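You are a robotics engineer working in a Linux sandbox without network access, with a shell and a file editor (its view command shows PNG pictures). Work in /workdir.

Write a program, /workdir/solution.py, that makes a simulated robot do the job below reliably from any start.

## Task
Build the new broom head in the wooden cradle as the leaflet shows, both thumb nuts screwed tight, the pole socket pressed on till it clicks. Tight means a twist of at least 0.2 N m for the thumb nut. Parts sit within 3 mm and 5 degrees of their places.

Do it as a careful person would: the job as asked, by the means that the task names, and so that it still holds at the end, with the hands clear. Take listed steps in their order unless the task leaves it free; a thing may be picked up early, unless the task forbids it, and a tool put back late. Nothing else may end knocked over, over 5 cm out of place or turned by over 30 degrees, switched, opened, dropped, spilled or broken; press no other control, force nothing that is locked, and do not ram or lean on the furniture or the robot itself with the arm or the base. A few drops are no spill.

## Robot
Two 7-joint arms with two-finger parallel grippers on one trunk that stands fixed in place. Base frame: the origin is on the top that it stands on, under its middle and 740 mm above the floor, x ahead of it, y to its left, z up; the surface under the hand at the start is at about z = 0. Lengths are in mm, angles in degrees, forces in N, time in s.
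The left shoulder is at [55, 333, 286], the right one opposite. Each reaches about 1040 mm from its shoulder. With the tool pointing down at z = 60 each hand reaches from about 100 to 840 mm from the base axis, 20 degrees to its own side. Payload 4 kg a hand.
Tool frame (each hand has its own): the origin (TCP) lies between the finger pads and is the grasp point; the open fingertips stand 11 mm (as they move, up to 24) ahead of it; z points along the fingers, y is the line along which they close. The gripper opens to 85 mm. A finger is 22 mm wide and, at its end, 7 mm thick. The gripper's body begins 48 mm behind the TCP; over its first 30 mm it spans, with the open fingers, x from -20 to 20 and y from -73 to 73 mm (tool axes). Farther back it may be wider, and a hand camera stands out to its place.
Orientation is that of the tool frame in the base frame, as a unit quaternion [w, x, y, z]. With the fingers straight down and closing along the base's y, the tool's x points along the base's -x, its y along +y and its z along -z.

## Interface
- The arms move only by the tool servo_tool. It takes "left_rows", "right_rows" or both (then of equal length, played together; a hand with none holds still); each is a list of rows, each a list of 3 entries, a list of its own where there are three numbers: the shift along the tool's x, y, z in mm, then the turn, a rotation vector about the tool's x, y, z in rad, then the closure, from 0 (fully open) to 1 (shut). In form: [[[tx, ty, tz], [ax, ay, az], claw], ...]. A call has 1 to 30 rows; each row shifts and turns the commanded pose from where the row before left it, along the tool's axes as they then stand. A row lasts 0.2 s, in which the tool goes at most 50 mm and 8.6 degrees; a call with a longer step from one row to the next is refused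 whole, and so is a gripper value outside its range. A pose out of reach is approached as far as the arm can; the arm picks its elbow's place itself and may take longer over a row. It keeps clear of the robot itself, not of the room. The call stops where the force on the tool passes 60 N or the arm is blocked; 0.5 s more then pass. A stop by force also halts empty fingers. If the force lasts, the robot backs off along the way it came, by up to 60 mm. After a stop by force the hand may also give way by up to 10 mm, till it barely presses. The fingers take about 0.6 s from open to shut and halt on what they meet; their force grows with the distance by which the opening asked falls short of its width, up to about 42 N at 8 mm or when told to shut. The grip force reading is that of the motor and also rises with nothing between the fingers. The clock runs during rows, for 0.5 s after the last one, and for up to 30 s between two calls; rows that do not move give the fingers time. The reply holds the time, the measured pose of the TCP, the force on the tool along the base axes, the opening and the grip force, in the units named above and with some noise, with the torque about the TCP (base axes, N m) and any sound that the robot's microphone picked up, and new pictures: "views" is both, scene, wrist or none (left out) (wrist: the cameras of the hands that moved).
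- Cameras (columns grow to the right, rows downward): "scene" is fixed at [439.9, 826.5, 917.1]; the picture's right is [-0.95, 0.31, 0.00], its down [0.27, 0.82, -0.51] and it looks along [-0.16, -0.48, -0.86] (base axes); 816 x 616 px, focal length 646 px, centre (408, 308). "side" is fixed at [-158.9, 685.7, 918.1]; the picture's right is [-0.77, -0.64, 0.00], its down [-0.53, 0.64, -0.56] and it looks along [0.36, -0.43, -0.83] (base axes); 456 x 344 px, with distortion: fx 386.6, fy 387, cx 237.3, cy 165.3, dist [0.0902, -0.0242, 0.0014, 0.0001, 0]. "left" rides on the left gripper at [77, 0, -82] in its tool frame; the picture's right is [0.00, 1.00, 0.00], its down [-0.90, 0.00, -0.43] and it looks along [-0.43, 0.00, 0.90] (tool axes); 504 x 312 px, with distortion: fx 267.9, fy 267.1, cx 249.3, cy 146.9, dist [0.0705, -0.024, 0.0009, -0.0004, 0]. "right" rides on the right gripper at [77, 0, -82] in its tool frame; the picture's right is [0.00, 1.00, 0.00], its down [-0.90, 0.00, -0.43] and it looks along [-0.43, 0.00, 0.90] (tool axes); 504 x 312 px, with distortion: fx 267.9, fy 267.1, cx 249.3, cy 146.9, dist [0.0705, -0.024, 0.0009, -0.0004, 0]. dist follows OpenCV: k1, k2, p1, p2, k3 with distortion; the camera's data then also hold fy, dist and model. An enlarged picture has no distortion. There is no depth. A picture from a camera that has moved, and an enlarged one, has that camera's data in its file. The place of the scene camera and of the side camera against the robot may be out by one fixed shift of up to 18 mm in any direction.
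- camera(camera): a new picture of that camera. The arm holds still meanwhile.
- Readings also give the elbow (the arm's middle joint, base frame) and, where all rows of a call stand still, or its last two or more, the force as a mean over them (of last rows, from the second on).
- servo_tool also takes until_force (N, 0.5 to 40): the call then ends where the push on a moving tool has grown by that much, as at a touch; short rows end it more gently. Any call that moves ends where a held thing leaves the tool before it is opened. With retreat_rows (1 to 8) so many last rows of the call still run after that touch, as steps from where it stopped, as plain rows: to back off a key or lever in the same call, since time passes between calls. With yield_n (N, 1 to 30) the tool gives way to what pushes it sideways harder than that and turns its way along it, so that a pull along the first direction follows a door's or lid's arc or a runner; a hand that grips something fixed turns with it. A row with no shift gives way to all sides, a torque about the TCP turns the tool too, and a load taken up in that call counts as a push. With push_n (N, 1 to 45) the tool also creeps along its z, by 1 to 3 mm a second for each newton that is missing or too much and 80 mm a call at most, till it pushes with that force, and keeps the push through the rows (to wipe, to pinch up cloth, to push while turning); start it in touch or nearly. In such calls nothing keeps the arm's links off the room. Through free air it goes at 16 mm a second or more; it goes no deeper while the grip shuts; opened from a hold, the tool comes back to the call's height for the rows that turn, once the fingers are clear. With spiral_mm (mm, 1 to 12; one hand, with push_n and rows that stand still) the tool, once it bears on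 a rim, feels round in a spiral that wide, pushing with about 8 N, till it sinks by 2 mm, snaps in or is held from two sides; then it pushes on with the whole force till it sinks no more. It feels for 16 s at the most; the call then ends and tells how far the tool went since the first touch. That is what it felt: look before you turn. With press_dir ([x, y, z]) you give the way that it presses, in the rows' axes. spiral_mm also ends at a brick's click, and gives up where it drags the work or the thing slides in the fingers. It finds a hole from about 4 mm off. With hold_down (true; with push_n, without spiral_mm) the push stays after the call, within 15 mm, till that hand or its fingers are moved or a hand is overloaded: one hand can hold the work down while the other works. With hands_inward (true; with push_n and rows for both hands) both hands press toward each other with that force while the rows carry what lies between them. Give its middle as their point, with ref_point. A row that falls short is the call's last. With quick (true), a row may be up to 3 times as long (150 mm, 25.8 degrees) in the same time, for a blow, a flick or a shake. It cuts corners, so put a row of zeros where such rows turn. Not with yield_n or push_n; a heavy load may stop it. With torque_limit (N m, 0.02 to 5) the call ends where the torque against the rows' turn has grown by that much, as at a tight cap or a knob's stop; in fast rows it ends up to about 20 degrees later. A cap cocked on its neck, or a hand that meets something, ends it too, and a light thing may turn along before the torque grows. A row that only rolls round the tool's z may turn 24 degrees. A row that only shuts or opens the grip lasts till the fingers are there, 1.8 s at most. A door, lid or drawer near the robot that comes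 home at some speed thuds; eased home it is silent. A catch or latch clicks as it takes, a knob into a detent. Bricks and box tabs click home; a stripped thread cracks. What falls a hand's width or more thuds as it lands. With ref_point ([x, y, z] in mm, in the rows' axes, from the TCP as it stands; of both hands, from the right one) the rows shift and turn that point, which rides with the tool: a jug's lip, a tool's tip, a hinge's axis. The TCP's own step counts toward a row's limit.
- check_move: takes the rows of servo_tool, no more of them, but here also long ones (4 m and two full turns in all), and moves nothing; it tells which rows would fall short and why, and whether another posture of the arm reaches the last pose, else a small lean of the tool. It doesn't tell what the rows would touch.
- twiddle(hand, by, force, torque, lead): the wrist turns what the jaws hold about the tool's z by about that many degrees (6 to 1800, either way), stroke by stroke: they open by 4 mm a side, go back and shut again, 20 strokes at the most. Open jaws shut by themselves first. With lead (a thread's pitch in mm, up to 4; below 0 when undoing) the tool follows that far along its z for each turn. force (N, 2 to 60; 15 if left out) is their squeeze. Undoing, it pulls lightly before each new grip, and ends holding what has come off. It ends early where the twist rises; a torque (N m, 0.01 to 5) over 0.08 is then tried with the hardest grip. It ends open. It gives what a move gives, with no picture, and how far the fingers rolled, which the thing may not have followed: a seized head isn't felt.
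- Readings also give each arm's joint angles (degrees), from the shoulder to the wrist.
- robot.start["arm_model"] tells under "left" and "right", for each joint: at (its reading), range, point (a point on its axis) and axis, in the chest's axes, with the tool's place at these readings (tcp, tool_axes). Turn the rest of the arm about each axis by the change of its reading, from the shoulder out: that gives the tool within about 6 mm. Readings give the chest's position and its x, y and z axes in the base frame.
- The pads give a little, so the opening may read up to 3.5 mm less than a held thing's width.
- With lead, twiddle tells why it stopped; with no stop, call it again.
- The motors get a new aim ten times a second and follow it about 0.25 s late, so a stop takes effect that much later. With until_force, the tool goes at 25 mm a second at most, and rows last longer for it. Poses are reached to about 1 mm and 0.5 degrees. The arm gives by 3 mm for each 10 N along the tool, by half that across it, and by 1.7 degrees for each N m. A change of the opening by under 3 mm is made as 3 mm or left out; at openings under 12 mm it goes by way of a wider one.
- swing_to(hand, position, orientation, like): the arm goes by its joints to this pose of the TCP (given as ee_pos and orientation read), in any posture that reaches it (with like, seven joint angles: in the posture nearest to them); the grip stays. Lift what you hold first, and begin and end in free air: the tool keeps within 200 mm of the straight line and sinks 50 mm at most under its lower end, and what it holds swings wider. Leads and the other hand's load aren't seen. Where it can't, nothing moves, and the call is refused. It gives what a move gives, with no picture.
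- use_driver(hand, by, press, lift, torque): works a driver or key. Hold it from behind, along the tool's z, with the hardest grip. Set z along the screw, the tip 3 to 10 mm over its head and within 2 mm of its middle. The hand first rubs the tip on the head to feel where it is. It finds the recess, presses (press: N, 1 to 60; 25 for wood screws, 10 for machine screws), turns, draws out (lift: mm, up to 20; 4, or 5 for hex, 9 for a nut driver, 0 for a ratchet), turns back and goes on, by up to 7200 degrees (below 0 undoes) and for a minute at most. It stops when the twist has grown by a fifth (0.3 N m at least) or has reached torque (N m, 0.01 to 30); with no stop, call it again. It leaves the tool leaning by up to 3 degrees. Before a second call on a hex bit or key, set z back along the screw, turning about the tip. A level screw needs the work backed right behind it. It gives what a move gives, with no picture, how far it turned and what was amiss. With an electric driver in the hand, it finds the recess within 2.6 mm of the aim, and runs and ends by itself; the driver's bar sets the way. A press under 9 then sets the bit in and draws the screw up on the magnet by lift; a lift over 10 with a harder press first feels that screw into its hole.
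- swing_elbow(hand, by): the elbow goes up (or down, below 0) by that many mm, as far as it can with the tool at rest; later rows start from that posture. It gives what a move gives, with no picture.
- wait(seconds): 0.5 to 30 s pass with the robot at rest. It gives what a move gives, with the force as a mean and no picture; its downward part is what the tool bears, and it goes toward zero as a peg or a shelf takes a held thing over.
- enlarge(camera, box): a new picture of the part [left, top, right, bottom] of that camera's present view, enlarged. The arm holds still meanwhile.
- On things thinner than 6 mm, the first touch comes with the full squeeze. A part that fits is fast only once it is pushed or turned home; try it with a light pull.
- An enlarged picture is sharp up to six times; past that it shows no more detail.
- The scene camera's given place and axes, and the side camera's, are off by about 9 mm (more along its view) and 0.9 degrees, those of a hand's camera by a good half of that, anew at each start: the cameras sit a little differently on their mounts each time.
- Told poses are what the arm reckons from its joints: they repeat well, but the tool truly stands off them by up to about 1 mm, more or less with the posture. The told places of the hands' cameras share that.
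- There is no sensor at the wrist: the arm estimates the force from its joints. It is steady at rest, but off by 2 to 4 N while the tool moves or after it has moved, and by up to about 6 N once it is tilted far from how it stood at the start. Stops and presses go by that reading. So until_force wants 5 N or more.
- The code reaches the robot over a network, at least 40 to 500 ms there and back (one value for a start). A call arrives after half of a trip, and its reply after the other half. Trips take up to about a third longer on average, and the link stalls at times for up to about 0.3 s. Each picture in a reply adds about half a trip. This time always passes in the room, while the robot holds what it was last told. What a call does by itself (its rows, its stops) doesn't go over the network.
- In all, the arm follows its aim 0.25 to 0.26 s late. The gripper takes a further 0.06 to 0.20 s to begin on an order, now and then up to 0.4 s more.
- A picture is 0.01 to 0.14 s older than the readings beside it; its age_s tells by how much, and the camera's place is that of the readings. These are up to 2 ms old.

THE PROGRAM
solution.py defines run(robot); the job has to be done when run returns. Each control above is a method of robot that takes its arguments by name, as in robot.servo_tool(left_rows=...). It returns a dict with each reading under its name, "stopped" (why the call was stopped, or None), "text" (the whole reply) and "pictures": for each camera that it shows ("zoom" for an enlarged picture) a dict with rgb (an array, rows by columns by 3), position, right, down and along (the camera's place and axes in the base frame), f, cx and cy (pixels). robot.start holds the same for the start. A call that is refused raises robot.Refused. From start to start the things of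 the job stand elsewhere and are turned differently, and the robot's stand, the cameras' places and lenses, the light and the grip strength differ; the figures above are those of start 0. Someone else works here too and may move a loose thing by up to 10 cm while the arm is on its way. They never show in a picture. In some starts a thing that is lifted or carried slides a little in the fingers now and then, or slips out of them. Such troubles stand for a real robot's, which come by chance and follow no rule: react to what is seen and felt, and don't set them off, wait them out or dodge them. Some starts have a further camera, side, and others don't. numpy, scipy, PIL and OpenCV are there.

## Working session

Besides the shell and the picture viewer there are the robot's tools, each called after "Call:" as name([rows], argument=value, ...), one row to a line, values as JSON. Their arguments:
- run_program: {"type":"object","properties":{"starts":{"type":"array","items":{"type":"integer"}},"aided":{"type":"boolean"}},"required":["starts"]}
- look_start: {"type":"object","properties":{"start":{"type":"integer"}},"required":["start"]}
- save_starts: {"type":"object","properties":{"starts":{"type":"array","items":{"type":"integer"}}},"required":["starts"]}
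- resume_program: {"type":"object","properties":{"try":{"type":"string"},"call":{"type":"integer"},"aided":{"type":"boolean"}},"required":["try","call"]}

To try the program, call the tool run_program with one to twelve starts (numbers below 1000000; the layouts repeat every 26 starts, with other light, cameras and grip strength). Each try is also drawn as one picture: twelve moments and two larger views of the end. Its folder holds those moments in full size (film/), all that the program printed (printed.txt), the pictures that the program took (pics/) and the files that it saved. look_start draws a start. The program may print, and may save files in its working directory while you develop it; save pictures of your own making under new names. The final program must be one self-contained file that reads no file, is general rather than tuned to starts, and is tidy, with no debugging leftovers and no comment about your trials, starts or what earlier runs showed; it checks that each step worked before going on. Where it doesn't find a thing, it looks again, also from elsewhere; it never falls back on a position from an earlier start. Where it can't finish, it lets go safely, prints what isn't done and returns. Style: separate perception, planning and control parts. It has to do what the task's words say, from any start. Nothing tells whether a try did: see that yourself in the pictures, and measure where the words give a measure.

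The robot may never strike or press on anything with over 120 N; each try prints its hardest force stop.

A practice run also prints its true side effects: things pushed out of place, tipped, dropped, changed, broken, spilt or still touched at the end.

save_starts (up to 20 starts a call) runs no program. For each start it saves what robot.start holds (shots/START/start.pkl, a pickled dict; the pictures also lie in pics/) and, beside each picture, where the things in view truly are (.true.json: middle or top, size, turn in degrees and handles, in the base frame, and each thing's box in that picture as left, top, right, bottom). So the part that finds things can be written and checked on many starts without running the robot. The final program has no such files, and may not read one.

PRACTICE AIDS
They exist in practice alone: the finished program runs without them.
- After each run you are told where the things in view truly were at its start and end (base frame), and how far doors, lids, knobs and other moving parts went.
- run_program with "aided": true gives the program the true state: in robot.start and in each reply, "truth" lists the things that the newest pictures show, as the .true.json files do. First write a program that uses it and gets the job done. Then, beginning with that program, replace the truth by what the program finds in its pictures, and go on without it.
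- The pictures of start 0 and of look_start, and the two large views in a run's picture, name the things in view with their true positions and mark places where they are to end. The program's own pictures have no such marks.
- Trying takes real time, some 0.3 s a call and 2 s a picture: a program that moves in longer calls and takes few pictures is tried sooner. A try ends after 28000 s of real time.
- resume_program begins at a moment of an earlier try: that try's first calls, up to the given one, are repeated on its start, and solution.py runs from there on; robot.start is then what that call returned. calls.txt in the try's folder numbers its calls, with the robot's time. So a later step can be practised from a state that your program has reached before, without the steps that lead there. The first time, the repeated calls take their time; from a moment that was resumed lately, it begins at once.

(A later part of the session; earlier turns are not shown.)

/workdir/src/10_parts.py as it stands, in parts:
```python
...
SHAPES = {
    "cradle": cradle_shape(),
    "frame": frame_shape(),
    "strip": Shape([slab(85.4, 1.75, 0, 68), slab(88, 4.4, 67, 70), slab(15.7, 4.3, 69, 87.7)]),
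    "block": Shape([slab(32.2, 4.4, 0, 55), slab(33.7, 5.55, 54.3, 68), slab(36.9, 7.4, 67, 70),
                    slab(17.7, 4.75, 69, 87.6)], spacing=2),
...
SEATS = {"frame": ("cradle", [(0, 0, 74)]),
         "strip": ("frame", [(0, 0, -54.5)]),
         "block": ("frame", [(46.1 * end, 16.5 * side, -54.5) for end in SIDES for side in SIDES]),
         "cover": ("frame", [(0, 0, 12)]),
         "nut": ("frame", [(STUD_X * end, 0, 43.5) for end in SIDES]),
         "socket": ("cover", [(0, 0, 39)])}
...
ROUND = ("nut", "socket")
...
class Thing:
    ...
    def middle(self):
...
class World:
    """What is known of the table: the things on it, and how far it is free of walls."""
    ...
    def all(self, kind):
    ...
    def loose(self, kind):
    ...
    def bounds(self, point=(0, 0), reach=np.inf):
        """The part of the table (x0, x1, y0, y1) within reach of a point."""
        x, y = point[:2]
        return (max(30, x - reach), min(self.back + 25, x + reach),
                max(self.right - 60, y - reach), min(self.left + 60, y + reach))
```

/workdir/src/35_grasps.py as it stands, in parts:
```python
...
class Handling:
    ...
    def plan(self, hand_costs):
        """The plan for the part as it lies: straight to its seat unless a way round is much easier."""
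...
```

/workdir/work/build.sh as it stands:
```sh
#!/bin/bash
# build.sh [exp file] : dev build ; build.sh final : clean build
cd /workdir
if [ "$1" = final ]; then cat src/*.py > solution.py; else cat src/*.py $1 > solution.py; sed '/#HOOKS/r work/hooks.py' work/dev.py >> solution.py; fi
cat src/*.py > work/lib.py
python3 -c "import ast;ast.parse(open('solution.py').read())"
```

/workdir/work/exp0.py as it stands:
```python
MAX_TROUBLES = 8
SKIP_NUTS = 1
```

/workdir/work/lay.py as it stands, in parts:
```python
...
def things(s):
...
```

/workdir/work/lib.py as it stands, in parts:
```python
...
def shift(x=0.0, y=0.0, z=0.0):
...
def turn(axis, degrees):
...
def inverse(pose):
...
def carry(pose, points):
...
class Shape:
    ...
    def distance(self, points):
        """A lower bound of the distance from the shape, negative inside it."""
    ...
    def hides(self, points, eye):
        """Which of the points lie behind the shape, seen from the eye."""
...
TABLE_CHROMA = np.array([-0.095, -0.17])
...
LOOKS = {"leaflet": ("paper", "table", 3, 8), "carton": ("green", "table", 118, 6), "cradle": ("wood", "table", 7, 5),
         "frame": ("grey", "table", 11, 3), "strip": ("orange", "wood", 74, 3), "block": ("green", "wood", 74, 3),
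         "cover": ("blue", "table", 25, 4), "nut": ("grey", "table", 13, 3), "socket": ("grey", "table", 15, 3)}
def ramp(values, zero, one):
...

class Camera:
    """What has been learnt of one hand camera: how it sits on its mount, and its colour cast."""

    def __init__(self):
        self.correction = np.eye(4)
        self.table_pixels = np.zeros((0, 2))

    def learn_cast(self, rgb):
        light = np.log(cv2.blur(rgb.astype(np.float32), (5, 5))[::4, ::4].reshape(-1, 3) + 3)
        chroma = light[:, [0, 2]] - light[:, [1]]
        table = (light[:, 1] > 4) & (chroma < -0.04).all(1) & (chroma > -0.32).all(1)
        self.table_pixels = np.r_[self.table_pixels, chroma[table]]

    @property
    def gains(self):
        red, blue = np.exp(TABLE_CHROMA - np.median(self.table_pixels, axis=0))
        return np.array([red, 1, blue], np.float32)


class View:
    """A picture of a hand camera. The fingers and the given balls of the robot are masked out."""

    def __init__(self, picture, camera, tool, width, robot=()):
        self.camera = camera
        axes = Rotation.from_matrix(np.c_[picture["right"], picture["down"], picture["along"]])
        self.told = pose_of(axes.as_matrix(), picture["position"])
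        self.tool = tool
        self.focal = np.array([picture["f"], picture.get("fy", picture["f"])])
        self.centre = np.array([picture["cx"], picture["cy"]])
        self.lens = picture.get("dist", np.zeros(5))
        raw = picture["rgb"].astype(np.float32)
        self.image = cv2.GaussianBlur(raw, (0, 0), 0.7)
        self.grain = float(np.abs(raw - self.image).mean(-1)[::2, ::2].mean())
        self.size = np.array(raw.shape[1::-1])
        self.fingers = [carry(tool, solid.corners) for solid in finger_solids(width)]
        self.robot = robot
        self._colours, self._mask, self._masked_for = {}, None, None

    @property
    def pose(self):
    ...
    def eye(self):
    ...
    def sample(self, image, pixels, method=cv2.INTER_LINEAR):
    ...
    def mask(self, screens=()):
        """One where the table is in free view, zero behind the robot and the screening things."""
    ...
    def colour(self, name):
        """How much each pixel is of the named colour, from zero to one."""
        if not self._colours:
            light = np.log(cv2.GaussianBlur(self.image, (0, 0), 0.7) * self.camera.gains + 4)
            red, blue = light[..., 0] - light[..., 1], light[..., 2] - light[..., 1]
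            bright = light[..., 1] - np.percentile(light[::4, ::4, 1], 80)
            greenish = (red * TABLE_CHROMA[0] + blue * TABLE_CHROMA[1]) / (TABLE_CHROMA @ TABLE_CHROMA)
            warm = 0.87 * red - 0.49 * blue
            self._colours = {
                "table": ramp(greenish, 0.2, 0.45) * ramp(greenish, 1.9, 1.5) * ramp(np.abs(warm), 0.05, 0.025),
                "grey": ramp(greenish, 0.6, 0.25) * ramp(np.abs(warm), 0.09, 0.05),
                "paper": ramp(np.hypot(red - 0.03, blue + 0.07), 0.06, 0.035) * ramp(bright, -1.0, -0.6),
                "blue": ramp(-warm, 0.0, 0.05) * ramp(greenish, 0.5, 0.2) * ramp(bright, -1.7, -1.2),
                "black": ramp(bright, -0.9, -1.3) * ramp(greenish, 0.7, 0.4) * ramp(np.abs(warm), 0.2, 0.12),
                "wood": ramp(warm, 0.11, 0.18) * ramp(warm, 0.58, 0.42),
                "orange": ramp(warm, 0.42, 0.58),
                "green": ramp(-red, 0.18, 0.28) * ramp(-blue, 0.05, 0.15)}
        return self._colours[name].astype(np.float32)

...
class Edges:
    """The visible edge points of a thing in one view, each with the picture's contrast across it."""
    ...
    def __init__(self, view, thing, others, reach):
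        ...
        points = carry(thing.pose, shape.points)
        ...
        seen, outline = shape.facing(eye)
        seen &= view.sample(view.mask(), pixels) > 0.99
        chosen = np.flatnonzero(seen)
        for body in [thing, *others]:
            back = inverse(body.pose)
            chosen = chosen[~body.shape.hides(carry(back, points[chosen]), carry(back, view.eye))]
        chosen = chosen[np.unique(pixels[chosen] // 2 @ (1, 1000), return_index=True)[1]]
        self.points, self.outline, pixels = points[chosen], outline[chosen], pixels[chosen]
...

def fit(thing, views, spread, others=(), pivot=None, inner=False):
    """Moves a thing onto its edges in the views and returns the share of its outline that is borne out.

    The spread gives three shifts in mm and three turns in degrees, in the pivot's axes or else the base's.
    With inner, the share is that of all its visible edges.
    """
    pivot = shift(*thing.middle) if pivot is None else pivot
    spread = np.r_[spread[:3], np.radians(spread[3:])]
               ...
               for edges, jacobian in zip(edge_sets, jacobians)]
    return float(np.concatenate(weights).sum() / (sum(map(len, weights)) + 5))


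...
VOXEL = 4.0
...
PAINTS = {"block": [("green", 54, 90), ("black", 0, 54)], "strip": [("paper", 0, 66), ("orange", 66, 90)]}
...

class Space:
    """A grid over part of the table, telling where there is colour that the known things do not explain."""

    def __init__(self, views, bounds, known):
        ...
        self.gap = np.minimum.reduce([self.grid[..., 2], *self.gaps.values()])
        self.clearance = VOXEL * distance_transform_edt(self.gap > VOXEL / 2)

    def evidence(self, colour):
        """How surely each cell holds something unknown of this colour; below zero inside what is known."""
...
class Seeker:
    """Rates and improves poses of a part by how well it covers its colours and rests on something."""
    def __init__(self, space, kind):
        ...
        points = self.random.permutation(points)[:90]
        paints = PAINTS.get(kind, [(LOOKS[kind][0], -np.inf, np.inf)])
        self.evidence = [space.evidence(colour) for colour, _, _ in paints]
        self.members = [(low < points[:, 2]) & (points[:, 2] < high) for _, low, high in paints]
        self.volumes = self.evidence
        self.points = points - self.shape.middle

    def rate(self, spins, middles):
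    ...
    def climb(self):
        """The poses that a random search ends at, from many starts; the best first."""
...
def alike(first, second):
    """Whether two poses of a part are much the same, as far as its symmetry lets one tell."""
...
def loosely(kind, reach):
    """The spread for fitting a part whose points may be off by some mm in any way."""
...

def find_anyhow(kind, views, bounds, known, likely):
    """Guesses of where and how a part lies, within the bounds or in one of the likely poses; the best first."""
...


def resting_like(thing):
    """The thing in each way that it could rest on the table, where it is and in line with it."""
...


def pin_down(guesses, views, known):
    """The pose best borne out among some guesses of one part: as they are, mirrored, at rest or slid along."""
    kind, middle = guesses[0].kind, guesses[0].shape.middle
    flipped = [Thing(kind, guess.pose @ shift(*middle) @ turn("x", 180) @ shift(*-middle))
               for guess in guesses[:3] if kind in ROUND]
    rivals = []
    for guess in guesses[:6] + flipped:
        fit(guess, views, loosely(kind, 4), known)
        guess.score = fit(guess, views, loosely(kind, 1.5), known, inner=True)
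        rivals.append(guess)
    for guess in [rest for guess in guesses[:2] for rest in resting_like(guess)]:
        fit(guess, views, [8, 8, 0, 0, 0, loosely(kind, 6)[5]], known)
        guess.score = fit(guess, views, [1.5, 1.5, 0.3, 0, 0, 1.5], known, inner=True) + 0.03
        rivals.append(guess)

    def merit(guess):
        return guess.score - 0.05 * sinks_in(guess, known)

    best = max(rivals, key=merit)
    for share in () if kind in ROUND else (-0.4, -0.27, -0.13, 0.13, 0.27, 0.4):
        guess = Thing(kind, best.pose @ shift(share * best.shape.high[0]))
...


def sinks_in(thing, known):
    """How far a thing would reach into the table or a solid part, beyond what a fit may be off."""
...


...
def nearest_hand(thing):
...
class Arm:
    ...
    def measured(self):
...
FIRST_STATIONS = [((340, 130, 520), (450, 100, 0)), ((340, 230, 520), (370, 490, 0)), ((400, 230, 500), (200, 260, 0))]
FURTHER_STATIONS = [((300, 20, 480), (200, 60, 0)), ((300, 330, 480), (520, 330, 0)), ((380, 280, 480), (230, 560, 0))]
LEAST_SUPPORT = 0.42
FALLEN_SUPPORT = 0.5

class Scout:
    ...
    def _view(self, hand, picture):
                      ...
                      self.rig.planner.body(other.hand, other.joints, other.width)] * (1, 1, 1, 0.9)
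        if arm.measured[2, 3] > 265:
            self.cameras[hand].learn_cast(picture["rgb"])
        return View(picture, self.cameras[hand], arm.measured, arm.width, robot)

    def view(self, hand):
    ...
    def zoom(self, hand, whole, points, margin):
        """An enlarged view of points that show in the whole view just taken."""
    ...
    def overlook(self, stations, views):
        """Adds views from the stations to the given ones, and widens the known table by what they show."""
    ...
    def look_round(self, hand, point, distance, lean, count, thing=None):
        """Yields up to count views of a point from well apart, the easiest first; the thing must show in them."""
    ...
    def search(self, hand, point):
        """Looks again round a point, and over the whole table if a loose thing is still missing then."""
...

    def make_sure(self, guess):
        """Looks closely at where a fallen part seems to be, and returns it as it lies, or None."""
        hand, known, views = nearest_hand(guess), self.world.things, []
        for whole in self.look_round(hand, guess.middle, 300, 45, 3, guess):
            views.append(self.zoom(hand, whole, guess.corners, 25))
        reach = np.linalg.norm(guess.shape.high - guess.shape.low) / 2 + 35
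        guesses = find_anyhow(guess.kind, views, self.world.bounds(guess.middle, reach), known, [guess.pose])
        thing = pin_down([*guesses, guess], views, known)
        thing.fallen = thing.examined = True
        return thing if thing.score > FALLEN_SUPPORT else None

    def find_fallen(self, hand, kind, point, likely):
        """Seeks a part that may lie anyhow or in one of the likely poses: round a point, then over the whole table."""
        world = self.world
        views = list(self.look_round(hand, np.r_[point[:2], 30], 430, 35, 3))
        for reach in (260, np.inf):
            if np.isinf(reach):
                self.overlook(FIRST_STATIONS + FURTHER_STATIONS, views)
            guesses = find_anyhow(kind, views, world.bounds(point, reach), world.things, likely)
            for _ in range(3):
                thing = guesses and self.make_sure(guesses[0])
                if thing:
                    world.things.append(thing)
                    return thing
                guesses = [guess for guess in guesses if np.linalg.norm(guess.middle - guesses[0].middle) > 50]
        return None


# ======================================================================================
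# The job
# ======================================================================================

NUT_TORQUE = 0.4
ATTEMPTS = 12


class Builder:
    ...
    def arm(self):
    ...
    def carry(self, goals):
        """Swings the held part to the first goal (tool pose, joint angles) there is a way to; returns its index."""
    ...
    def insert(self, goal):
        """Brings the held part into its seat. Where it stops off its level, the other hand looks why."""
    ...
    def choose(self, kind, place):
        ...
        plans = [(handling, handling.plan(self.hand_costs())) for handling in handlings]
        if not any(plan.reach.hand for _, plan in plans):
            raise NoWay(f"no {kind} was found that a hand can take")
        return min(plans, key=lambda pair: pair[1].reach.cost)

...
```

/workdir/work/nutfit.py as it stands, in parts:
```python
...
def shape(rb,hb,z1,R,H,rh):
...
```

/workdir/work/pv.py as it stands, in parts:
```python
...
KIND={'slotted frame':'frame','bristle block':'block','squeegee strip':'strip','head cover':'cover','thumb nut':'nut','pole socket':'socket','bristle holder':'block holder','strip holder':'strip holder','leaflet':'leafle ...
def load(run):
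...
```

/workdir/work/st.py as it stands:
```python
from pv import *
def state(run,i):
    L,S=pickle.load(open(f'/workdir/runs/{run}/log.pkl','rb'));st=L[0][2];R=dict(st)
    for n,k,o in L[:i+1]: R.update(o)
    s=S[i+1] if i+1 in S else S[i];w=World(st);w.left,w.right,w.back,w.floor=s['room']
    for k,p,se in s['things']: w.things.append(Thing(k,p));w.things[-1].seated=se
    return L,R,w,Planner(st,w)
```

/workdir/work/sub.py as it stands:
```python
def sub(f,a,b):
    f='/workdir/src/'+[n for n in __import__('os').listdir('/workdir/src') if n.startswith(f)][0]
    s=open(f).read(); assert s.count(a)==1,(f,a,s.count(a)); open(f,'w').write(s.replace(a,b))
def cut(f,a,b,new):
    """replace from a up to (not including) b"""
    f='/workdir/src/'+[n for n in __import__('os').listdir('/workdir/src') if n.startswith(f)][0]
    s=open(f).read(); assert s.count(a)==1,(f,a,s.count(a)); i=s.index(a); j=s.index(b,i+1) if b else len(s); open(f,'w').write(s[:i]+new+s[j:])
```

View /workdir/work/m.png

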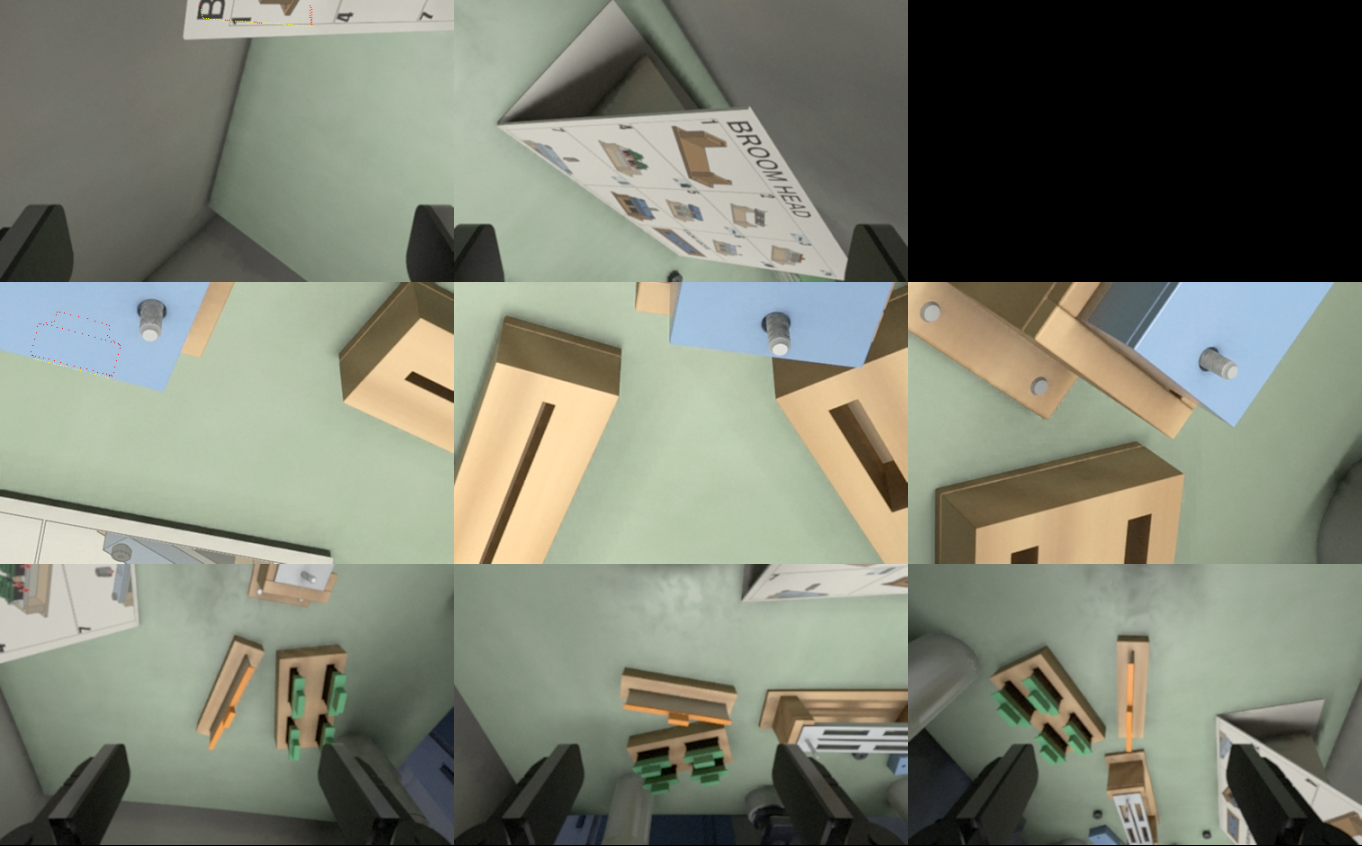

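```bash
cd /workdir; cat > /tmp/e.py <<'E'
import sys; sys.path.insert(0,'/workdir/work')
from sub import *
# colour cast
cut('20','class Camera:','class View:','''class Camera:
    """What has been learnt of one hand camera: how it sits on its mount, and its colour cast."""

    def __init__(self):
        self.correction = np.eye(4)
        self.table_pixels = np.zeros((0, 2))
        self.gains = np.ones(3, np.float32)

    def learn_cast(self, rgb):
        """Takes the cast from the pale green of the table top in a picture from high up."""
        light = np.log(cv2.blur(rgb.astype(np.float32), (5, 5))[::6, ::6].reshape(-1, 3) + 3)
        chroma = light[:, [0, 2]] - light[:, [1]]
        red, blue = (chroma - TABLE_CHROMA).T
        table = (light[:, 1] > 4) & (red + blue > -0.25) & (red + blue < 0.12) & (np.abs(red - blue) < 0.33)
        self.table_pixels = np.r_[self.table_pixels, chroma[table]]
        if len(self.table_pixels):
            red, blue = np.exp(TABLE_CHROMA - np.median(self.table_pixels, axis=0))
            self.gains = np.array([red, 1, blue], np.float32)


''')
sub('20','''        self._colours, self._mask, self._masked_for = {}, None, None
''','''        self._colours = self._coloured_for = self._mask = self._masked_for = None
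''')
sub('20','''        if not self._colours:
''','''        if self._coloured_for is not self.camera.gains:
            self._coloured_for = self.camera.gains
''')
sub('50','''        if arm.measured[2, 3] > 265:
''','''        if arm.measured[2, 3] > 240:
''')
# share in view
sub('20','''        seen &= view.sample(view.mask(), pixels) > 0.99
        chosen = np.flatnonzero(seen)
        for body in [thing, *others]:
            back = inverse(body.pose)
            chosen = chosen[~body.shape.hides(carry(back, points[chosen]), carry(back, view.eye))]
''','''        own = np.flatnonzero(seen)
        own = own[~shape.hides(shape.points[own], eye)]
        chosen = own[(view.sample(view.mask(), pixels) > 0.99)[own]]
        for body in others:
            back = inverse(body.pose)
            chosen = chosen[~body.shape.hides(carry(back, points[chosen]), carry(back, view.eye))]
        self.share_in_view = len(chosen) / max(len(own), 1)
''')
cut('20','def fit(thing, views, spread, others=(), pivot=None, inner=False):','    pivot = shift(*thing.middle) if pivot','''def fit(thing, views, spread, others=(), pivot=None, inner=False):
    """Moves a thing onto its edges in the views and returns the share of its outline that is borne out.

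    The spread gives three shifts in mm and three turns in degrees, in the pivot's axes or else the base's.
    With inner, the share is that of all its visible edges, and it counts for less where few of them are in view.
    """
''')
sub('20','''    return float(np.concatenate(weights).sum() / (sum(map(len, weights)) + 5))
''','''    in_view = sum(edges.share_in_view for edges in edge_sets) / min(len(views), 3)
    return float(np.concatenate(weights).sum() / (sum(map(len, weights)) + 5)) * (min(in_view / 0.35, 1) if inner else 1)
''')
E
python3 /tmp/e.py; work/build.sh work/exp0.py; cat > work/lk.py <<'E'
"""edge scores at likely poses: true vs empty"""
from st import *
import re,collections
res=collections.defaultdict(list)
for run in sys.argv[1:]:
    L,views,_=load(run); whole=[v for v in views if not v.zoom and hasattr(v,'things') and v.i>45]
    first=whole[0].things
    for l in open(f'/workdir/runs/{run}/notes.txt'):
        m=re.match(r'\[(\d+)\] examine (\w+)',l)
        if not m: continue
        vs=[v for v in whole if v.i<=int(m[1])][-2:]; w=vs[-1].things
        if any(t.kind=='frame' and t.middle[2]<60 for t in w): continue
        base={k:[t for t in w if t.kind==SEATS[k][0]][0] for k in SEATS}
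        cand=[(t.kind,t.pose,'origin') for t in first if t.kind in SEATS]
        nxt=[k for k in SEATS if sum(t.kind==k and t.middle[2]>55 for t in w)<len(SEATS[k][1])][:1]
        cand+=[(k,base[k].pose@shift(*p),'seat') for k in {m[2],*nxt} for p in SEATS[k][1]]
        for k,p,where in cand:
            g=Thing(k,p); here=[t for t in w if t.kind==k and np.linalg.norm(t.middle-g.middle)<12]
            known=[t for t in w if t not in here]
            if np.mean([Edges(v,g,known,0).share_in_view for v in vs])<.25: continue
            fit(g,vs,loosely(k,3),known); s=fit(g,vs,loosely(k,1),known,inner=True)
            res[k,where,bool(here)].append(s)
for k in sorted(res): print(k,len(res[k]),np.percentile(res[k],[0,10,50,90,100]).round(2))
E
cd work; time python3 lk.py 025_start39 025_start66 021_start11 023_start12
```

```text
('block', 'origin', False) 97 [0.19 0.24 0.32 0.44 0.6 ]
('block', 'origin', True) 30 [0.52 0.67 0.73 0.79 0.81]
('block', 'seat', False) 40 [0.21 0.46 0.52 0.59 0.6 ]
('block', 'seat', True) 40 [0.71 0.73 0.78 0.84 0.86]
('cover', 'origin', False) 13 [0.05 0.05 0.09 0.14 0.15]
('cover', 'origin', True) 10 [0.81 0.82 0.89 0.91 0.92]
('cover', 'seat', False) 4 [0.28 0.32 0.43 0.45 0.45]
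('cover', 'seat', True) 13 [0.59 0.76 0.8  0.81 0.82]
('frame', 'origin', False) 11 [0.04 0.05 0.06 0.08 0.11]
('frame', 'origin', True) 20 [0.62 0.8  0.89 0.92 0.93]
('frame', 'seat', True) 4 [0.91 0.91 0.91 0.92 0.93]
('nut', 'origin', False) 21 [0.02 0.03 0.04 0.14 0.23]
('nut', 'origin', True) 53 [0.04 0.7  0.76 0.81 0.86]
('nut', 'seat', False) 14 [0.17 0.18 0.24 0.32 0.43]
('nut', 'seat', True) 13 [0.39 0.67 0.77 0.81 0.83]
('socket', 'origin', False) 3 [0.04 0.04 0.06 0.08 0.09]
('socket', 'origin', True) 37 [0.45 0.48 0.68 0.81 0.84]
('socket', 'seat', False) 9 [0.19 0.21 0.27 0.35 0.38]
('socket', 'seat', True) 4 [0.43 0.46 0.66 0.8  0.8 ]
('strip', 'origin', False) 20 [0.06 0.08 0.27 0.32 0.35]
('strip', 'origin', True) 4 [0.72 0.73 0.78 0.8  0.81]
('strip', 'seat', False) 4 [0.65 0.65 0.66 0.67 0.67]
('strip', 'seat', True) 4 [0.83 0.83 0.84 0.86 0.87]
real	0m36.590s
user	1m7.068s
sys	0m0.942s
```

```bash
cd /workdir; cat > /tmp/e.py <<'E'
import sys; sys.path.insert(0,'/workdir/work')
from sub import *
sub('25','''def find_anyhow(kind, views, bounds, known, likely):''','''def colour_share(thing, views, known):
    """The share of the visible edge points of a thing that lie by its colours."""
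    hits = []
    for view in views:
        edges = Edges(view, thing, known, 0)
        heights = carry(inverse(thing.pose), edges.points)[:, 2]
        patch = np.ones((2 * int(1 + 1.5 * edges.scale) + 1,) * 2)
        for colour, low, high in paints(thing.kind):
            pixels = edges.pixels[(low < heights) & (heights < high)]
            if len(pixels) and colour == LOOKS[thing.kind][0]:
                hits += list(view.sample(cv2.dilate(view.colour(colour), patch), pixels))
    return sum(hits) / (len(hits) + 5)


def find_anyhow(kind, views, bounds, known, likely):''')
sub('25','''        paints = PAINTS.get(kind, [(LOOKS[kind][0], -np.inf, np.inf)])
        self.evidence = [space.evidence(colour) for colour, _, _ in paints]
        self.members = [(low < points[:, 2]) & (points[:, 2] < high) for _, low, high in paints]
''','''        self.evidence = [space.evidence(colour) for colour, _, _ in paints(kind)]
        self.members = [(low < points[:, 2]) & (points[:, 2] < high) for _, low, high in paints(kind)]
''')
sub('25','''class Space:''','''def paints(kind):
    return PAINTS.get(kind, [(LOOKS[kind][0], -np.inf, np.inf)])


class Space:''')
E
python3 /tmp/e.py; work/build.sh work/exp0.py; cd work; sed -i 's/res\[k,where,bool(here)\].append(s)/res[k,where,bool(here)].append((s,colour_share(g,vs,known)))/; s/np.percentile(res\[k\],\[0,10,50,90,100\]).round(2))/*np.percentile(res[k],[0,10,50,90,100],axis=0).round(2).T)/' lk.py; python3 lk.py 025_start39 025_start66 021_start11 023_start12 025_start93 020_start10 014_start1
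```

```text
('block', 'origin', False) 141 [0.12 0.2  0.3  0.41 0.6 ] [0.   0.   0.   0.   0.17]
('block', 'origin', True) 54 [0.52 0.55 0.71 0.77 0.81] [0.64 0.77 0.84 0.91 0.97]
('block', 'seat', False) 54 [0.21 0.45 0.51 0.58 0.66] [0.   0.   0.   0.09 0.13]
('block', 'seat', True) 54 [0.71 0.74 0.78 0.85 0.88] [0.89 0.93 0.97 0.98 0.99]
('cover', 'origin', False) 16 [0.05 0.06 0.09 0.15 0.3 ] [0.   0.   0.   0.02 0.76]
('cover', 'origin', True) 27 [0.67 0.81 0.89 0.91 0.92] [0.6  0.63 0.71 0.78 0.79]
('cover', 'seat', False) 7 [0.28 0.36 0.45 0.47 0.49] [0.02 0.02 0.09 0.12 0.12]
('cover', 'seat', True) 18 [0.59 0.77 0.8  0.82 0.83] [0.69 0.74 0.83 0.93 0.94]
('frame', 'origin', False) 38 [0.02 0.03 0.05 0.1  0.18] [0.   0.   0.01 0.05 0.08]
('frame', 'origin', True) 20 [0.62 0.8  0.89 0.92 0.93] [0.56 0.71 0.76 0.87 0.89]
('frame', 'seat', True) 20 [0.51 0.87 0.88 0.92 0.93] [0.38 0.74 0.85 0.88 0.89]
('nut', 'origin', False) 27 [0.01 0.03 0.04 0.11 0.23] [0. 0. 0. 0. 0.]
('nut', 'origin', True) 80 [0.04 0.5  0.74 0.81 0.86] [0.   0.34 0.48 0.75 0.86]
('nut', 'seat', False) 25 [0.17 0.18 0.27 0.36 0.43] [0.03 0.09 0.16 0.21 0.26]
('nut', 'seat', True) 15 [0.39 0.65 0.76 0.81 0.83] [0.6  0.61 0.68 0.72 0.78]
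('socket', 'origin', False) 4 [0.03 0.03 0.05 0.08 0.09] [0. 0. 0. 0. 0.]
('socket', 'origin', True) 42 [0.45 0.49 0.69 0.8  0.84] [0.32 0.37 0.49 0.69 0.78]
('socket', 'seat', False) 10 [0.19 0.2  0.26 0.35 0.38] [0.   0.05 0.15 0.3  0.31]
('socket', 'seat', True) 5 [0.43 0.46 0.56 0.8  0.8 ] [0.4  0.42 0.49 0.64 0.64]
('strip', 'origin', False) 35 [0.06 0.1  0.28 0.72 0.73] [0.   0.   0.   0.89 0.9 ]
('strip', 'origin', True) 6 [0.72 0.72 0.75 0.8  0.81] [0.83 0.86 0.89 0.92 0.92]
('strip', 'seat', False) 14 [0.62 0.64 0.65 0.67 0.67] [0. 0. 0. 0. 0.]
('strip', 'seat', True) 5 [0.83 0.83 0.85 0.88 0.88] [0.95 0.95 0.96 0.97 0.98]
```

```bash
cd /workdir; cat > /tmp/e.py <<'E'
import sys; sys.path.insert(0,'/workdir/work')
from sub import *
cut('25','def colour_share(thing, views, known):','def resting_like','''def colour_share(thing, views, known):
    """The share of the visible edge points of a thing that lie by its main colour, where it has that colour."""
    colour, low, high = next(paint for paint in paints(thing.kind) if paint[0] == LOOKS[thing.kind][0])
    hits = []
    for view in views:
        edges = Edges(view, thing, known, 0)
        heights = carry(inverse(thing.pose), edges.points)[:, 2]
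        pixels = edges.pixels[(low < heights) & (heights < high)]
        if len(pixels):
            patch = np.ones((2 * int(1 + 1.5 * edges.scale) + 1,) * 2)
            hits += list(view.sample(cv2.dilate(view.colour(colour), patch), pixels))
    return sum(hits) / (len(hits) + 5)


def appraise(guess, views, known, spread, pivot=None):
    """Fits a guess within a spread, and scores it by how well both edges and colour bear it out."""
    fit(guess, views, spread, known, pivot)
    guess.score = fit(guess, views, np.minimum(spread, loosely(guess.kind, 1.5)), known, pivot, inner=True)
    guess.score *= ramp(colour_share(guess, views, known), 0.1, 0.3)
    return guess


def find_in_place(kind, views, known, poses):
    """Guesses of a part in those of the given poses that the views bear out; the best first."""
    guesses = [appraise(Thing(kind, pose), views, known, loosely(kind, 4)) for pose in poses]
    return sorted((guess for guess in guesses if guess.score > 0.4), key=lambda guess: -guess.score)


def find_anyhow(kind, views, bounds, known):
    """Guesses of where and how a part lies within the bounds; the best first."""
    if not views:
        return []
    seeker, guesses = Seeker(Space(views, bounds, known), kind), []
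    for pose in seeker.climb():
        guess = Thing(kind, pose)
        guess.score = seeker.rate(pose[None, :3, :3], guess.middle[None])[0]
        near = [other for other in guesses if np.linalg.norm(other.middle - guess.middle) < 40]
        if guess.score > 0.02 and len(guesses) < 24 and len(near) < 8 and not any(alike(guess, each) for each in near):
            guesses.append(guess)
    for guess in guesses:
        guess.score = np.sqrt(guess.score) * fit(guess, views, loosely(kind, 4), known)
    return sorted(guesses, key=lambda guess: -guess.score)


''')
cut('25','def pin_down(guesses, views, known):','def sinks_in','''def pin_down(guesses, views, known):
    """The pose best borne out among some guesses of one part: as they are, mirrored, at rest or slid along."""
    def merit(guess):
        return guess.score - 0.05 * sinks_in(guess, known)

    kind, middle = guesses[0].kind, shift(*guesses[0].shape.middle)
    mirrored = [Thing(kind, guess.pose @ middle @ turn("x", 180) @ inverse(middle))
                for guess in guesses[:4] if kind in ROUND]
    rivals = [appraise(guess, views, known, loosely(kind, 4)) for guess in guesses[:7] + mirrored]
    for rest in [rest for guess in guesses[:3] for rest in resting_like(guess)]:
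        rivals.append(appraise(rest, views, known, [8, 8, 0.3, 0, 0, loosely(kind, 6)[5]]))
        rest.score += 0.03
    best = max(rivals, key=merit)
    for share in () if kind in ROUND else (-0.4, -0.27, -0.13, 0.13, 0.27, 0.4):
        slid = Thing(kind, best.pose @ shift(share * best.shape.high[0]))
        rivals.append(appraise(slid, views, known, [10, 1, 1, 0.5, 0.5, 0.5], slid.pose @ middle))
    return max(rivals, key=merit)


''')
cut('50','    def make_sure(self, guess):',None,'''    def make_sure(self, guess):
        """Looks closely at where a fallen part seems to be, and returns it as it lies, or None."""
        hand, known, views = nearest_hand(guess), self.world.things, []
        for whole in self.look_round(hand, guess.middle, 300, 45, 3, guess):
            views.append(self.zoom(hand, whole, guess.corners, 25))
        reach = np.linalg.norm(guess.shape.high - guess.shape.low) / 2 + 35
        thing = pin_down([guess, *find_anyhow(guess.kind, views, self.world.bounds(guess.middle, reach), known)],
                         views, known)
        thing.fallen = thing.examined = True
        return thing if thing.score > FALLEN_SUPPORT else None

    def _guesses(self, hand, kind, point, likely):
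        """Yields guesses of a lost part: in the likely poses, round a point, and then all over the table."""
        world, tried = self.world, []
        views = list(self.look_round(hand, np.r_[point[:2], 30], 430, 35, 3))
        for reach, most in ((260, 2), (np.inf, 6)):
            if np.isinf(reach):
                self.overlook(FIRST_STATIONS + FURTHER_STATIONS, views)
            yield from find_in_place(kind, views, world.things, likely)[:1]
            for guess in find_anyhow(kind, views, world.bounds(point, reach), world.things):
                if len(tried) < most and all(np.linalg.norm(guess.middle - spot) > 40 for spot in tried):
                    tried.append(guess.middle)
                    yield guess

    def find_fallen(self, hand, kind, point, likely):
        """Seeks a part that may lie anyhow, and adds it to the world; None where it is not found."""
        for guess in self._guesses(hand, kind, point, likely):
            thing = self.make_sure(guess)
            if thing:
                self.world.things.append(thing)
                return thing
        return None


''')
sub('50','LEAST_SUPPORT = 0.42','LEAST_SUPPORT = 0.45')
sub('10','return (max(30, x - reach)','return (max(0, x - reach)')
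sub('60','''        if not any(plan.reach.hand for _, plan in plans):
''','''        if not any(plan.reach.hand for _, plan in plans):
            self.thing = next(iter(self.world.loose(kind)), None)
''')
sub('20','''    return float(np.concatenate(weights).sum() / (sum(map(len, weights)) + 5)) * (min(in_view / 0.35, 1) if inner else 1)
''','''    share = float(np.concatenate(weights).sum() / (sum(map(len, weights)) + 5))
    return share * min(in_view / 0.35, 1) if inner else share
''')
E
python3 /tmp/e.py; work/build.sh work/exp0.py; cat > work/ff.py <<'E'
"""offline regression of make_sure and of the first guess over all logged finds"""
from st import *
import re
for run in sys.argv[1:]:
    L,views,_=load(run); last=0
    for l in open(f'/workdir/runs/{run}/notes.txt'):
        m=re.match(r'\[(\d+)\] make_sure \[(.*?)\] -> (\S+)',l)
        if not m: continue
        i=int(m[1]); mid=np.array([float(x) for x in m[2].split()])
        nxt=open(f'/workdir/runs/{run}/notes.txt').read().split(l)[1]; kind=re.search(r'find_fallen (\w+)',nxt)[1]
        vs=[v for v in views if max(last,i-16)<v.i<=i and hasattr(v,'things') and 285<np.linalg.norm(v.eye-mid)<315]; last=i
        zs=[v for j,v in enumerate(vs) if v.zoom or j+1==len(vs) or not vs[j+1].zoom]
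        if not zs: continue
        known=zs[-1].things; w=World(L[0][2]); w.left,w.right,w.back=900,-900,700
        g=Thing(kind,shift(*mid-SHAPES[kind].middle)); reach=np.linalg.norm(g.shape.high-g.shape.low)/2+35
        t0=time.time(); t=pin_down([g,*find_anyhow(kind,zs,w.bounds(mid,reach),known)],zs,known)
        T=[x for v in views if abs(v.i-i)<16 for x in v.truth if KIND.get(x['name'])==kind]
        x=min(T,key=lambda x:np.linalg.norm(t.middle-x['centre'])) if T else dict(centre=np.nan,tilt=None)
        print(run,i,kind,len(zs),'was',m[3],'now %.2f'%t.score,'col %.2f'%colour_share(t,zs,known),(x['centre']-t.middle).round(0),x['tilt'],'%.0f'%np.degrees(np.arccos(np.clip(t.pose[2,2],-1,1))),'%.0fs'%(time.time()-t0))
E
cd work; python3 ff.py 025_start39 025_start93 020_start10 024_start12 019_start9 2>&1 | head -60
```

```text
025_start39 304 nut 3 was 0.75 now 0.04 col 0.21 [ -55. -231.   98.] 0 48 2s
025_start39 340 nut 3 was None now 0.61 col 0.44 [-6. 14. 15.] 0 113 3s
025_start39 351 nut 3 was None now 0.51 col 0.91 [-242. -142.   32.] 0 79 3s
025_start39 363 nut 3 was None now 0.46 col 0.72 [-228. -122.   71.] 0 90 3s
025_start39 399 nut 3 was 0.75 now 0.75 col 0.62 [-1. -1.  0.] 90 90 4s
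025_start93 117 strip 3 was None now 0.03 col 0.00 [-353. -154.   47.] 3 88 3s
025_start93 125 strip 2 was None now 0.03 col 0.01 [-380. -101.   47.] 3 88 3s
025_start93 132 strip 2 was 0.57 now 0.00 col 0.00 [-250.   55. -214.] 3 2 3s
020_start10 165 block 3 was 0.69 now 0.70 col 0.99 [1. 1. 1.] 87 87 7s
020_start10 260 block 3 was 0.68 now 0.69 col 0.99 [ 0.  1. -0.] 87 87 7s
020_start10 300 block 3 was 0.72 now 0.73 col 0.99 [-0.  0. -1.] 87 86 7s
020_start10 343 block 3 was 0.69 now 0.69 col 0.99 [-0.  1. -1.] 87 87 7s
020_start10 452 cover 3 was 0.62 now 0.82 col 0.72 [-0.  0. -1.] 90 90 8s
020_start10 564 cover 3 was 0.82 now 0.45 col 0.88 [-2. -0.  6.] 28 16 8s
020_start10 634 nut 3 was 0.55 now 0.81 col 0.76 [ 0.  0. -0.] 180 180 4s
020_start10 675 nut 3 was 0.57 now 0.89 col 0.78 [nan nan nan] None 180 4s
020_start10 746 nut 2 was None now 0.27 col 0.90 [  12.   92. -105.] 45 128 2s
020_start10 752 nut 2 was None now 0.23 col 0.95 [  14.   41. -115.] 45 51 2s
020_start10 787 nut 1 was None now 0.31 col 0.92 [-157. -808.  113.] 180 134 2s
020_start10 790 nut 1 was None now 0.35 col 0.93 [  41. -809.  113.] 180 130 2s
020_start10 794 nut 1 was None now 0.39 col 0.92 [-228. -811.  115.] 180 134 2s
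020_start10 847 nut 2 was None now 0.29 col 0.89 [  10.   60. -106.] 45 124 2s
020_start10 881 nut 1 was None now 0.18 col 0.95 [-166. -813.  114.] 180 149 2s
020_start10 892 nut 2 was None now 0.35 col 0.49 [ 106.  219. -125.] 45 91 3s
020_start10 899 nut 1 was None now 0.20 col 0.83 [  65. -809.  118.] 180 0 2s
024_start12 383 socket 3 was 0.89 now 0.89 col 0.55 [ 1.  0. -1.] 180 180 4s
024_start12 419 socket 3 was 0.89 now 0.89 col 0.64 [ 1.  1. -0.] 93 93 3s
019_start9 72 frame 3 was 0.74 now 0.74 col 0.91 [-0. -0. -1.] 130 130 16s
019_start9 154 strip 4 was None now 0.81 col 0.98 [ 1. -1. -0.] 78 78 7s
019_start9 163 strip 3 was None now 0.80 col 0.99 [ 0. -1.  0.] 78 78 6s
019_start9 172 strip 3 was None now 0.78 col 0.99 [ 0. -1.  0.] 78 79 7s
019_start9 210 strip 3 was None now 0.80 col 0.99 [ 0. -1. -0.] 78 78 7s
019_start9 219 strip 3 was None now 0.81 col 0.99 [ 0. -1. -0.] 78 78 6s
019_start9 228 strip 3 was 0.82 now 0.82 col 0.98 [ 0. -1. -0.] 78 78 7s
019_start9 333 block 3 was 0.75 now 0.75 col 0.99 [ 1. -1.  1.] 0 1 7s
019_start9 423 block 2 was 0.65 now 0.65 col 0.99 [-1. -1. -0.] 87 87 5s
019_start9 466 block 3 was 0.65 now 0.66 col 0.99 [ 0. -1. -0.] 87 86 6s
019_start9 507 block 2 was 0.67 now 0.67 col 0.99 [ 1. -1. -0.] 87 87 5s
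019_start9 551 block 3 was 0.67 now 0.67 col 0.99 [ 0. -1. -1.] 87 87 7s
019_start9 594 block 3 was 0.66 now 0.38 col 0.37 [  7. -13.  -1.] 87 87 6s
019_start9 635 block 2 was 0.68 now 0.68 col 0.99 [-0. -1. -0.] 87 87 5s
019_start9 677 block 2 was 0.65 now 0.65 col 0.99 [-0. -0. -0.] 87 87 5s
019_start9 719 block 2 was 0.67 now 0.67 col 0.99 [-0. -0. -0.] 87 87 5s
019_start9 765 block 3 was 0.68 now 0.68 col 0.99 [-0.  0. -1.] 87 87 7s
```

```bash
cd /workdir; cat > /tmp/e.py <<'E'
import sys; sys.path.insert(0,'/workdir/work')
from sub import *
cut('25','def sinks_in(thing, known):',None,'''def misfit(thing, known):
    """How far a thing would reach into the table or a solid part, or hang in the air, beyond what a fit may be off."""
    points = carry(thing.pose, thing.shape.points)
    gaps = [(other.kind, other.shape.distance(carry(inverse(other.pose), points)).min())
            for other in known if other.kind != "leaflet"] + [("table", points[:, 2].min())]
    slotted = (thing.kind + " holder", SEATS[thing.kind][0], "cover" if thing.kind == "socket" else None)
    sunk = -min(gap for kind, gap in gaps if kind not in slotted)
    return max(0.0, sunk - 1.5, min(gap for _, gap in gaps) - (8 if thing.kind in ROUND else 3))


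''')
sub('25','''    guess.score *= ramp(colour_share(guess, views, known), 0.1, 0.3)
''','''    guess.score = guess.score * ramp(colour_share(guess, views, known), 0.1, 0.3) - 0.04 * misfit(guess, known)
''')
sub('25','''"""Fits a guess within a spread, and scores it by how well both edges and colour bear it out."""''','''"""Fits a guess within a spread, and scores it by its edges, its colour and how it rests."""''')
sub('25','''    def merit(guess):
        return guess.score - 0.05 * sinks_in(guess, known)

''','')
sub('25','best = max(rivals, key=merit)','best = max(rivals, key=lambda guess: guess.score)')
sub('25','return max(rivals, key=merit)','return max(rivals, key=lambda guess: guess.score)')
sub('25','''        self.clearance = VOXEL * distance_transform_edt(self.gap > VOXEL / 2)
''','''        bearing = [self.grid[..., 2]] + [gap for kind, gap in self.gaps.items() if kind != "leaflet"]
        self.clearance = VOXEL * distance_transform_edt(np.minimum.reduce(bearing) > VOXEL / 2)
''')
sub('50','FALLEN_SUPPORT = 0.5','FALLEN_SUPPORT = 0.52')
E
python3 /tmp/e.py; work/build.sh work/exp0.py; cd work; python3 ff.py 025_start39 020_start10 024_start12 2>&1 | cut -c1-100 | head -22; cat fp.py
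```

```text
025_start39 304 nut 3 was 0.75 now 0.04 col 0.21 [ -55. -231.   98.] 0 48 3s
025_start39 340 nut 3 was None now 0.42 col 0.44 [-6. 14. 15.] 0 113 3s
025_start39 351 nut 3 was None now 0.40 col 0.48 [-214. -114.  110.] 0 99 2s
025_start39 363 nut 3 was None now 0.40 col 0.47 [-213. -123.  113.] 0 90 3s
025_start39 399 nut 3 was 0.75 now 0.75 col 0.62 [-1. -1.  0.] 90 90 4s
020_start10 165 block 3 was 0.69 now 0.70 col 0.99 [1. 1. 1.] 87 87 8s
020_start10 260 block 3 was 0.68 now 0.69 col 0.99 [ 0.  1. -0.] 87 87 8s
020_start10 300 block 3 was 0.72 now 0.73 col 0.99 [-0.  0. -1.] 87 86 7s
020_start10 343 block 3 was 0.69 now 0.69 col 0.99 [-0.  1. -1.] 87 87 7s
020_start10 452 cover 3 was 0.62 now 0.82 col 0.72 [-0.  0. -1.] 90 90 8s
020_start10 564 cover 3 was 0.82 now 0.45 col 0.88 [-2. -0.  6.] 28 16 8s
020_start10 634 nut 3 was 0.55 now 0.81 col 0.76 [ 0.  0. -0.] 180 180 4s
020_start10 675 nut 3 was 0.57 now 0.89 col 0.78 [nan nan nan] None 180 4s
020_start10 746 nut 2 was None now 0.27 col 0.90 [  12.   92. -105.] 45 128 2s
020_start10 752 nut 2 was None now 0.23 col 0.95 [  14.   41. -115.] 45 51 2s
020_start10 787 nut 1 was None now 0.31 col 0.92 [-157. -808.  113.] 180 134 2s
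020_start10 790 nut 1 was None now 0.35 col 0.93 [  41. -809.  113.] 180 130 2s
020_start10 794 nut 1 was None now 0.31 col 0.92 [-228. -811.  115.] 180 134 2s
020_start10 847 nut 2 was None now 0.29 col 0.89 [  10.   60. -106.] 45 124 2s
020_start10 881 nut 1 was None now 0.18 col 0.95 [-166. -813.  114.] 180 149 2s
020_start10 892 nut 2 was None now 0.35 col 0.49 [ 106.  219. -125.] 45 91 3s
020_start10 899 nut 1 was None now 0.20 col 0.83 [  65. -809.  118.] 180 0 2s
"""planner on random fallen poses"""
from lw import *
rng=np.random.default_rng(int(sys.argv[1]));kinds=sys.argv[2].split(',')
for s in range(int(sys.argv[3]),20,int(sys.argv[4])):
    st,w=full_world(s);pl=Planner(st,w);out=[]
    for kind in SEATS:
        for n,seat in enumerate(seats(w,kind)):
            t=(w.loose(kind)or[None])[0]
            if t is None: continue
            if kind in kinds and n==s%len(SEATS[kind][1]):
                home=t.middle
                for roll in ROLLS[kind]:
                    if roll==0 and kind in IN_HOLDER: continue
                    for _ in range(100):
                        p=home+(seat[:3,3]-home)*rng.uniform()+rng.normal(size=3)*60
                        t.pose=rest_pose(kind,p[0],p[1],rng.uniform(0,360),roll)
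                        pts=carry(t.pose,t.shape.points)
                        if min(o.shape.distance(carry(inverse(o.pose),pts)).min() for o in w.besides(t))>0 and gap_between(np.c_[pts,pts[:,0]*0],np.r_[MAST_BALLS,pl.chains['left'].column,pl.chains['right'].column]).min()>0: break
                    t.fallen=True;t0=time.time();o=f'{kind[:2]}{roll:.0f}@{t.middle[0]:.0f},{t.middle[1]:.0f}'
                    for step in range(4):
                        H=Handling(pl,t,seat);p=H.plan(dict(left=0,right=0));b=p.reach
                        if not b.hand:
                            G=grasps(t,GRIPS[kind]+RESCUE_GRIPS[kind],neighbours(t,w,5));n=sum(any(H.reach(h,g,t.pose,H.surroundings[h]).hand for h in HANDS) for g in G)
                            near=min((x.shape.distance(carry(inverse(x.pose),pts)).min(),x.kind) for x in w.besides(t))
                            o+=f' NONE g{len(G)} ok{n} near {near[1]} {near[0]:.0f}';break
                        o+=f' {b.hand[0]}{b.cost:.0f}w{b.grasp.width:.0f}/{slant((t.pose@b.grasp.pose)[:3,2]):.0f}'
                        if p.route=='seat': break
                        if p.route=='table': t.pose=p.goals[0];o+='>';continue
                        h,g=b.hand,b.grasp
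                        for _ in range(3):
                            c,tool,j=H.meetings(h,g)[0]
                            if tool is None: o+=' NOMEET';break
                            r=H.takeover(other_hand(h),H.second_grasps(other_hand(h),g),tool@inverse(g.pose),j,g.width)
                            o+=f' H{c:.0f}w{r.grasp.width:.0f}g{hands_apart(g,r.grasp):.0f}';h,g=r.hand,r.grasp
                            if g.seating: break
                        break
                    out.append(o+f' ({time.time()-t0:.0f}s);')
            t.pose=seat;t.seated=True;t.fallen=False
    print(s,*out,flush=True)
```

```bash
cd /workdir && ls && cat work/exp0.py && wc -l src/*.py && cat work/build.sh && ls runs 2>/dev/null | tail -30
```

```text
pics
runs
shots
solution.py
src
start0
work
MAX_TROUBLES = 8
SKIP_NUTS = 1
   197 src/00_geometry.py
   179 src/10_parts.py
   377 src/20_perception.py
   204 src/25_fallen.py
   253 src/30_planning.py
   339 src/35_grasps.py
   196 src/40_control.py
   217 src/50_scout.py
   404 src/60_job.py
  2366 total
#!/bin/bash
# build.sh [exp file] : dev build ; build.sh final : clean build
cd /workdir
if [ "$1" = final ]; then cat src/*.py > solution.py; else cat src/*.py $1 > solution.py; sed '/#HOOKS/r work/hooks.py' work/dev.py >> solution.py; fi
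cat src/*.py > work/lib.py
python3 -c "import ast;ast.parse(open('solution.py').read())"
009_start2
009_start3
009_start4
009_start5
009_start8
010_start12
010_start3
010_start4
011_start3
012_start4
013_start4
014_start0
014_start1
014_start2
014_start5
014_start6
015_start2
016_start7
017_start7
018_start7
019_start9
020_start10
021_start11
022_start11
023_start12
024_start12
025_start120
025_start39
025_start66
025_start93
```

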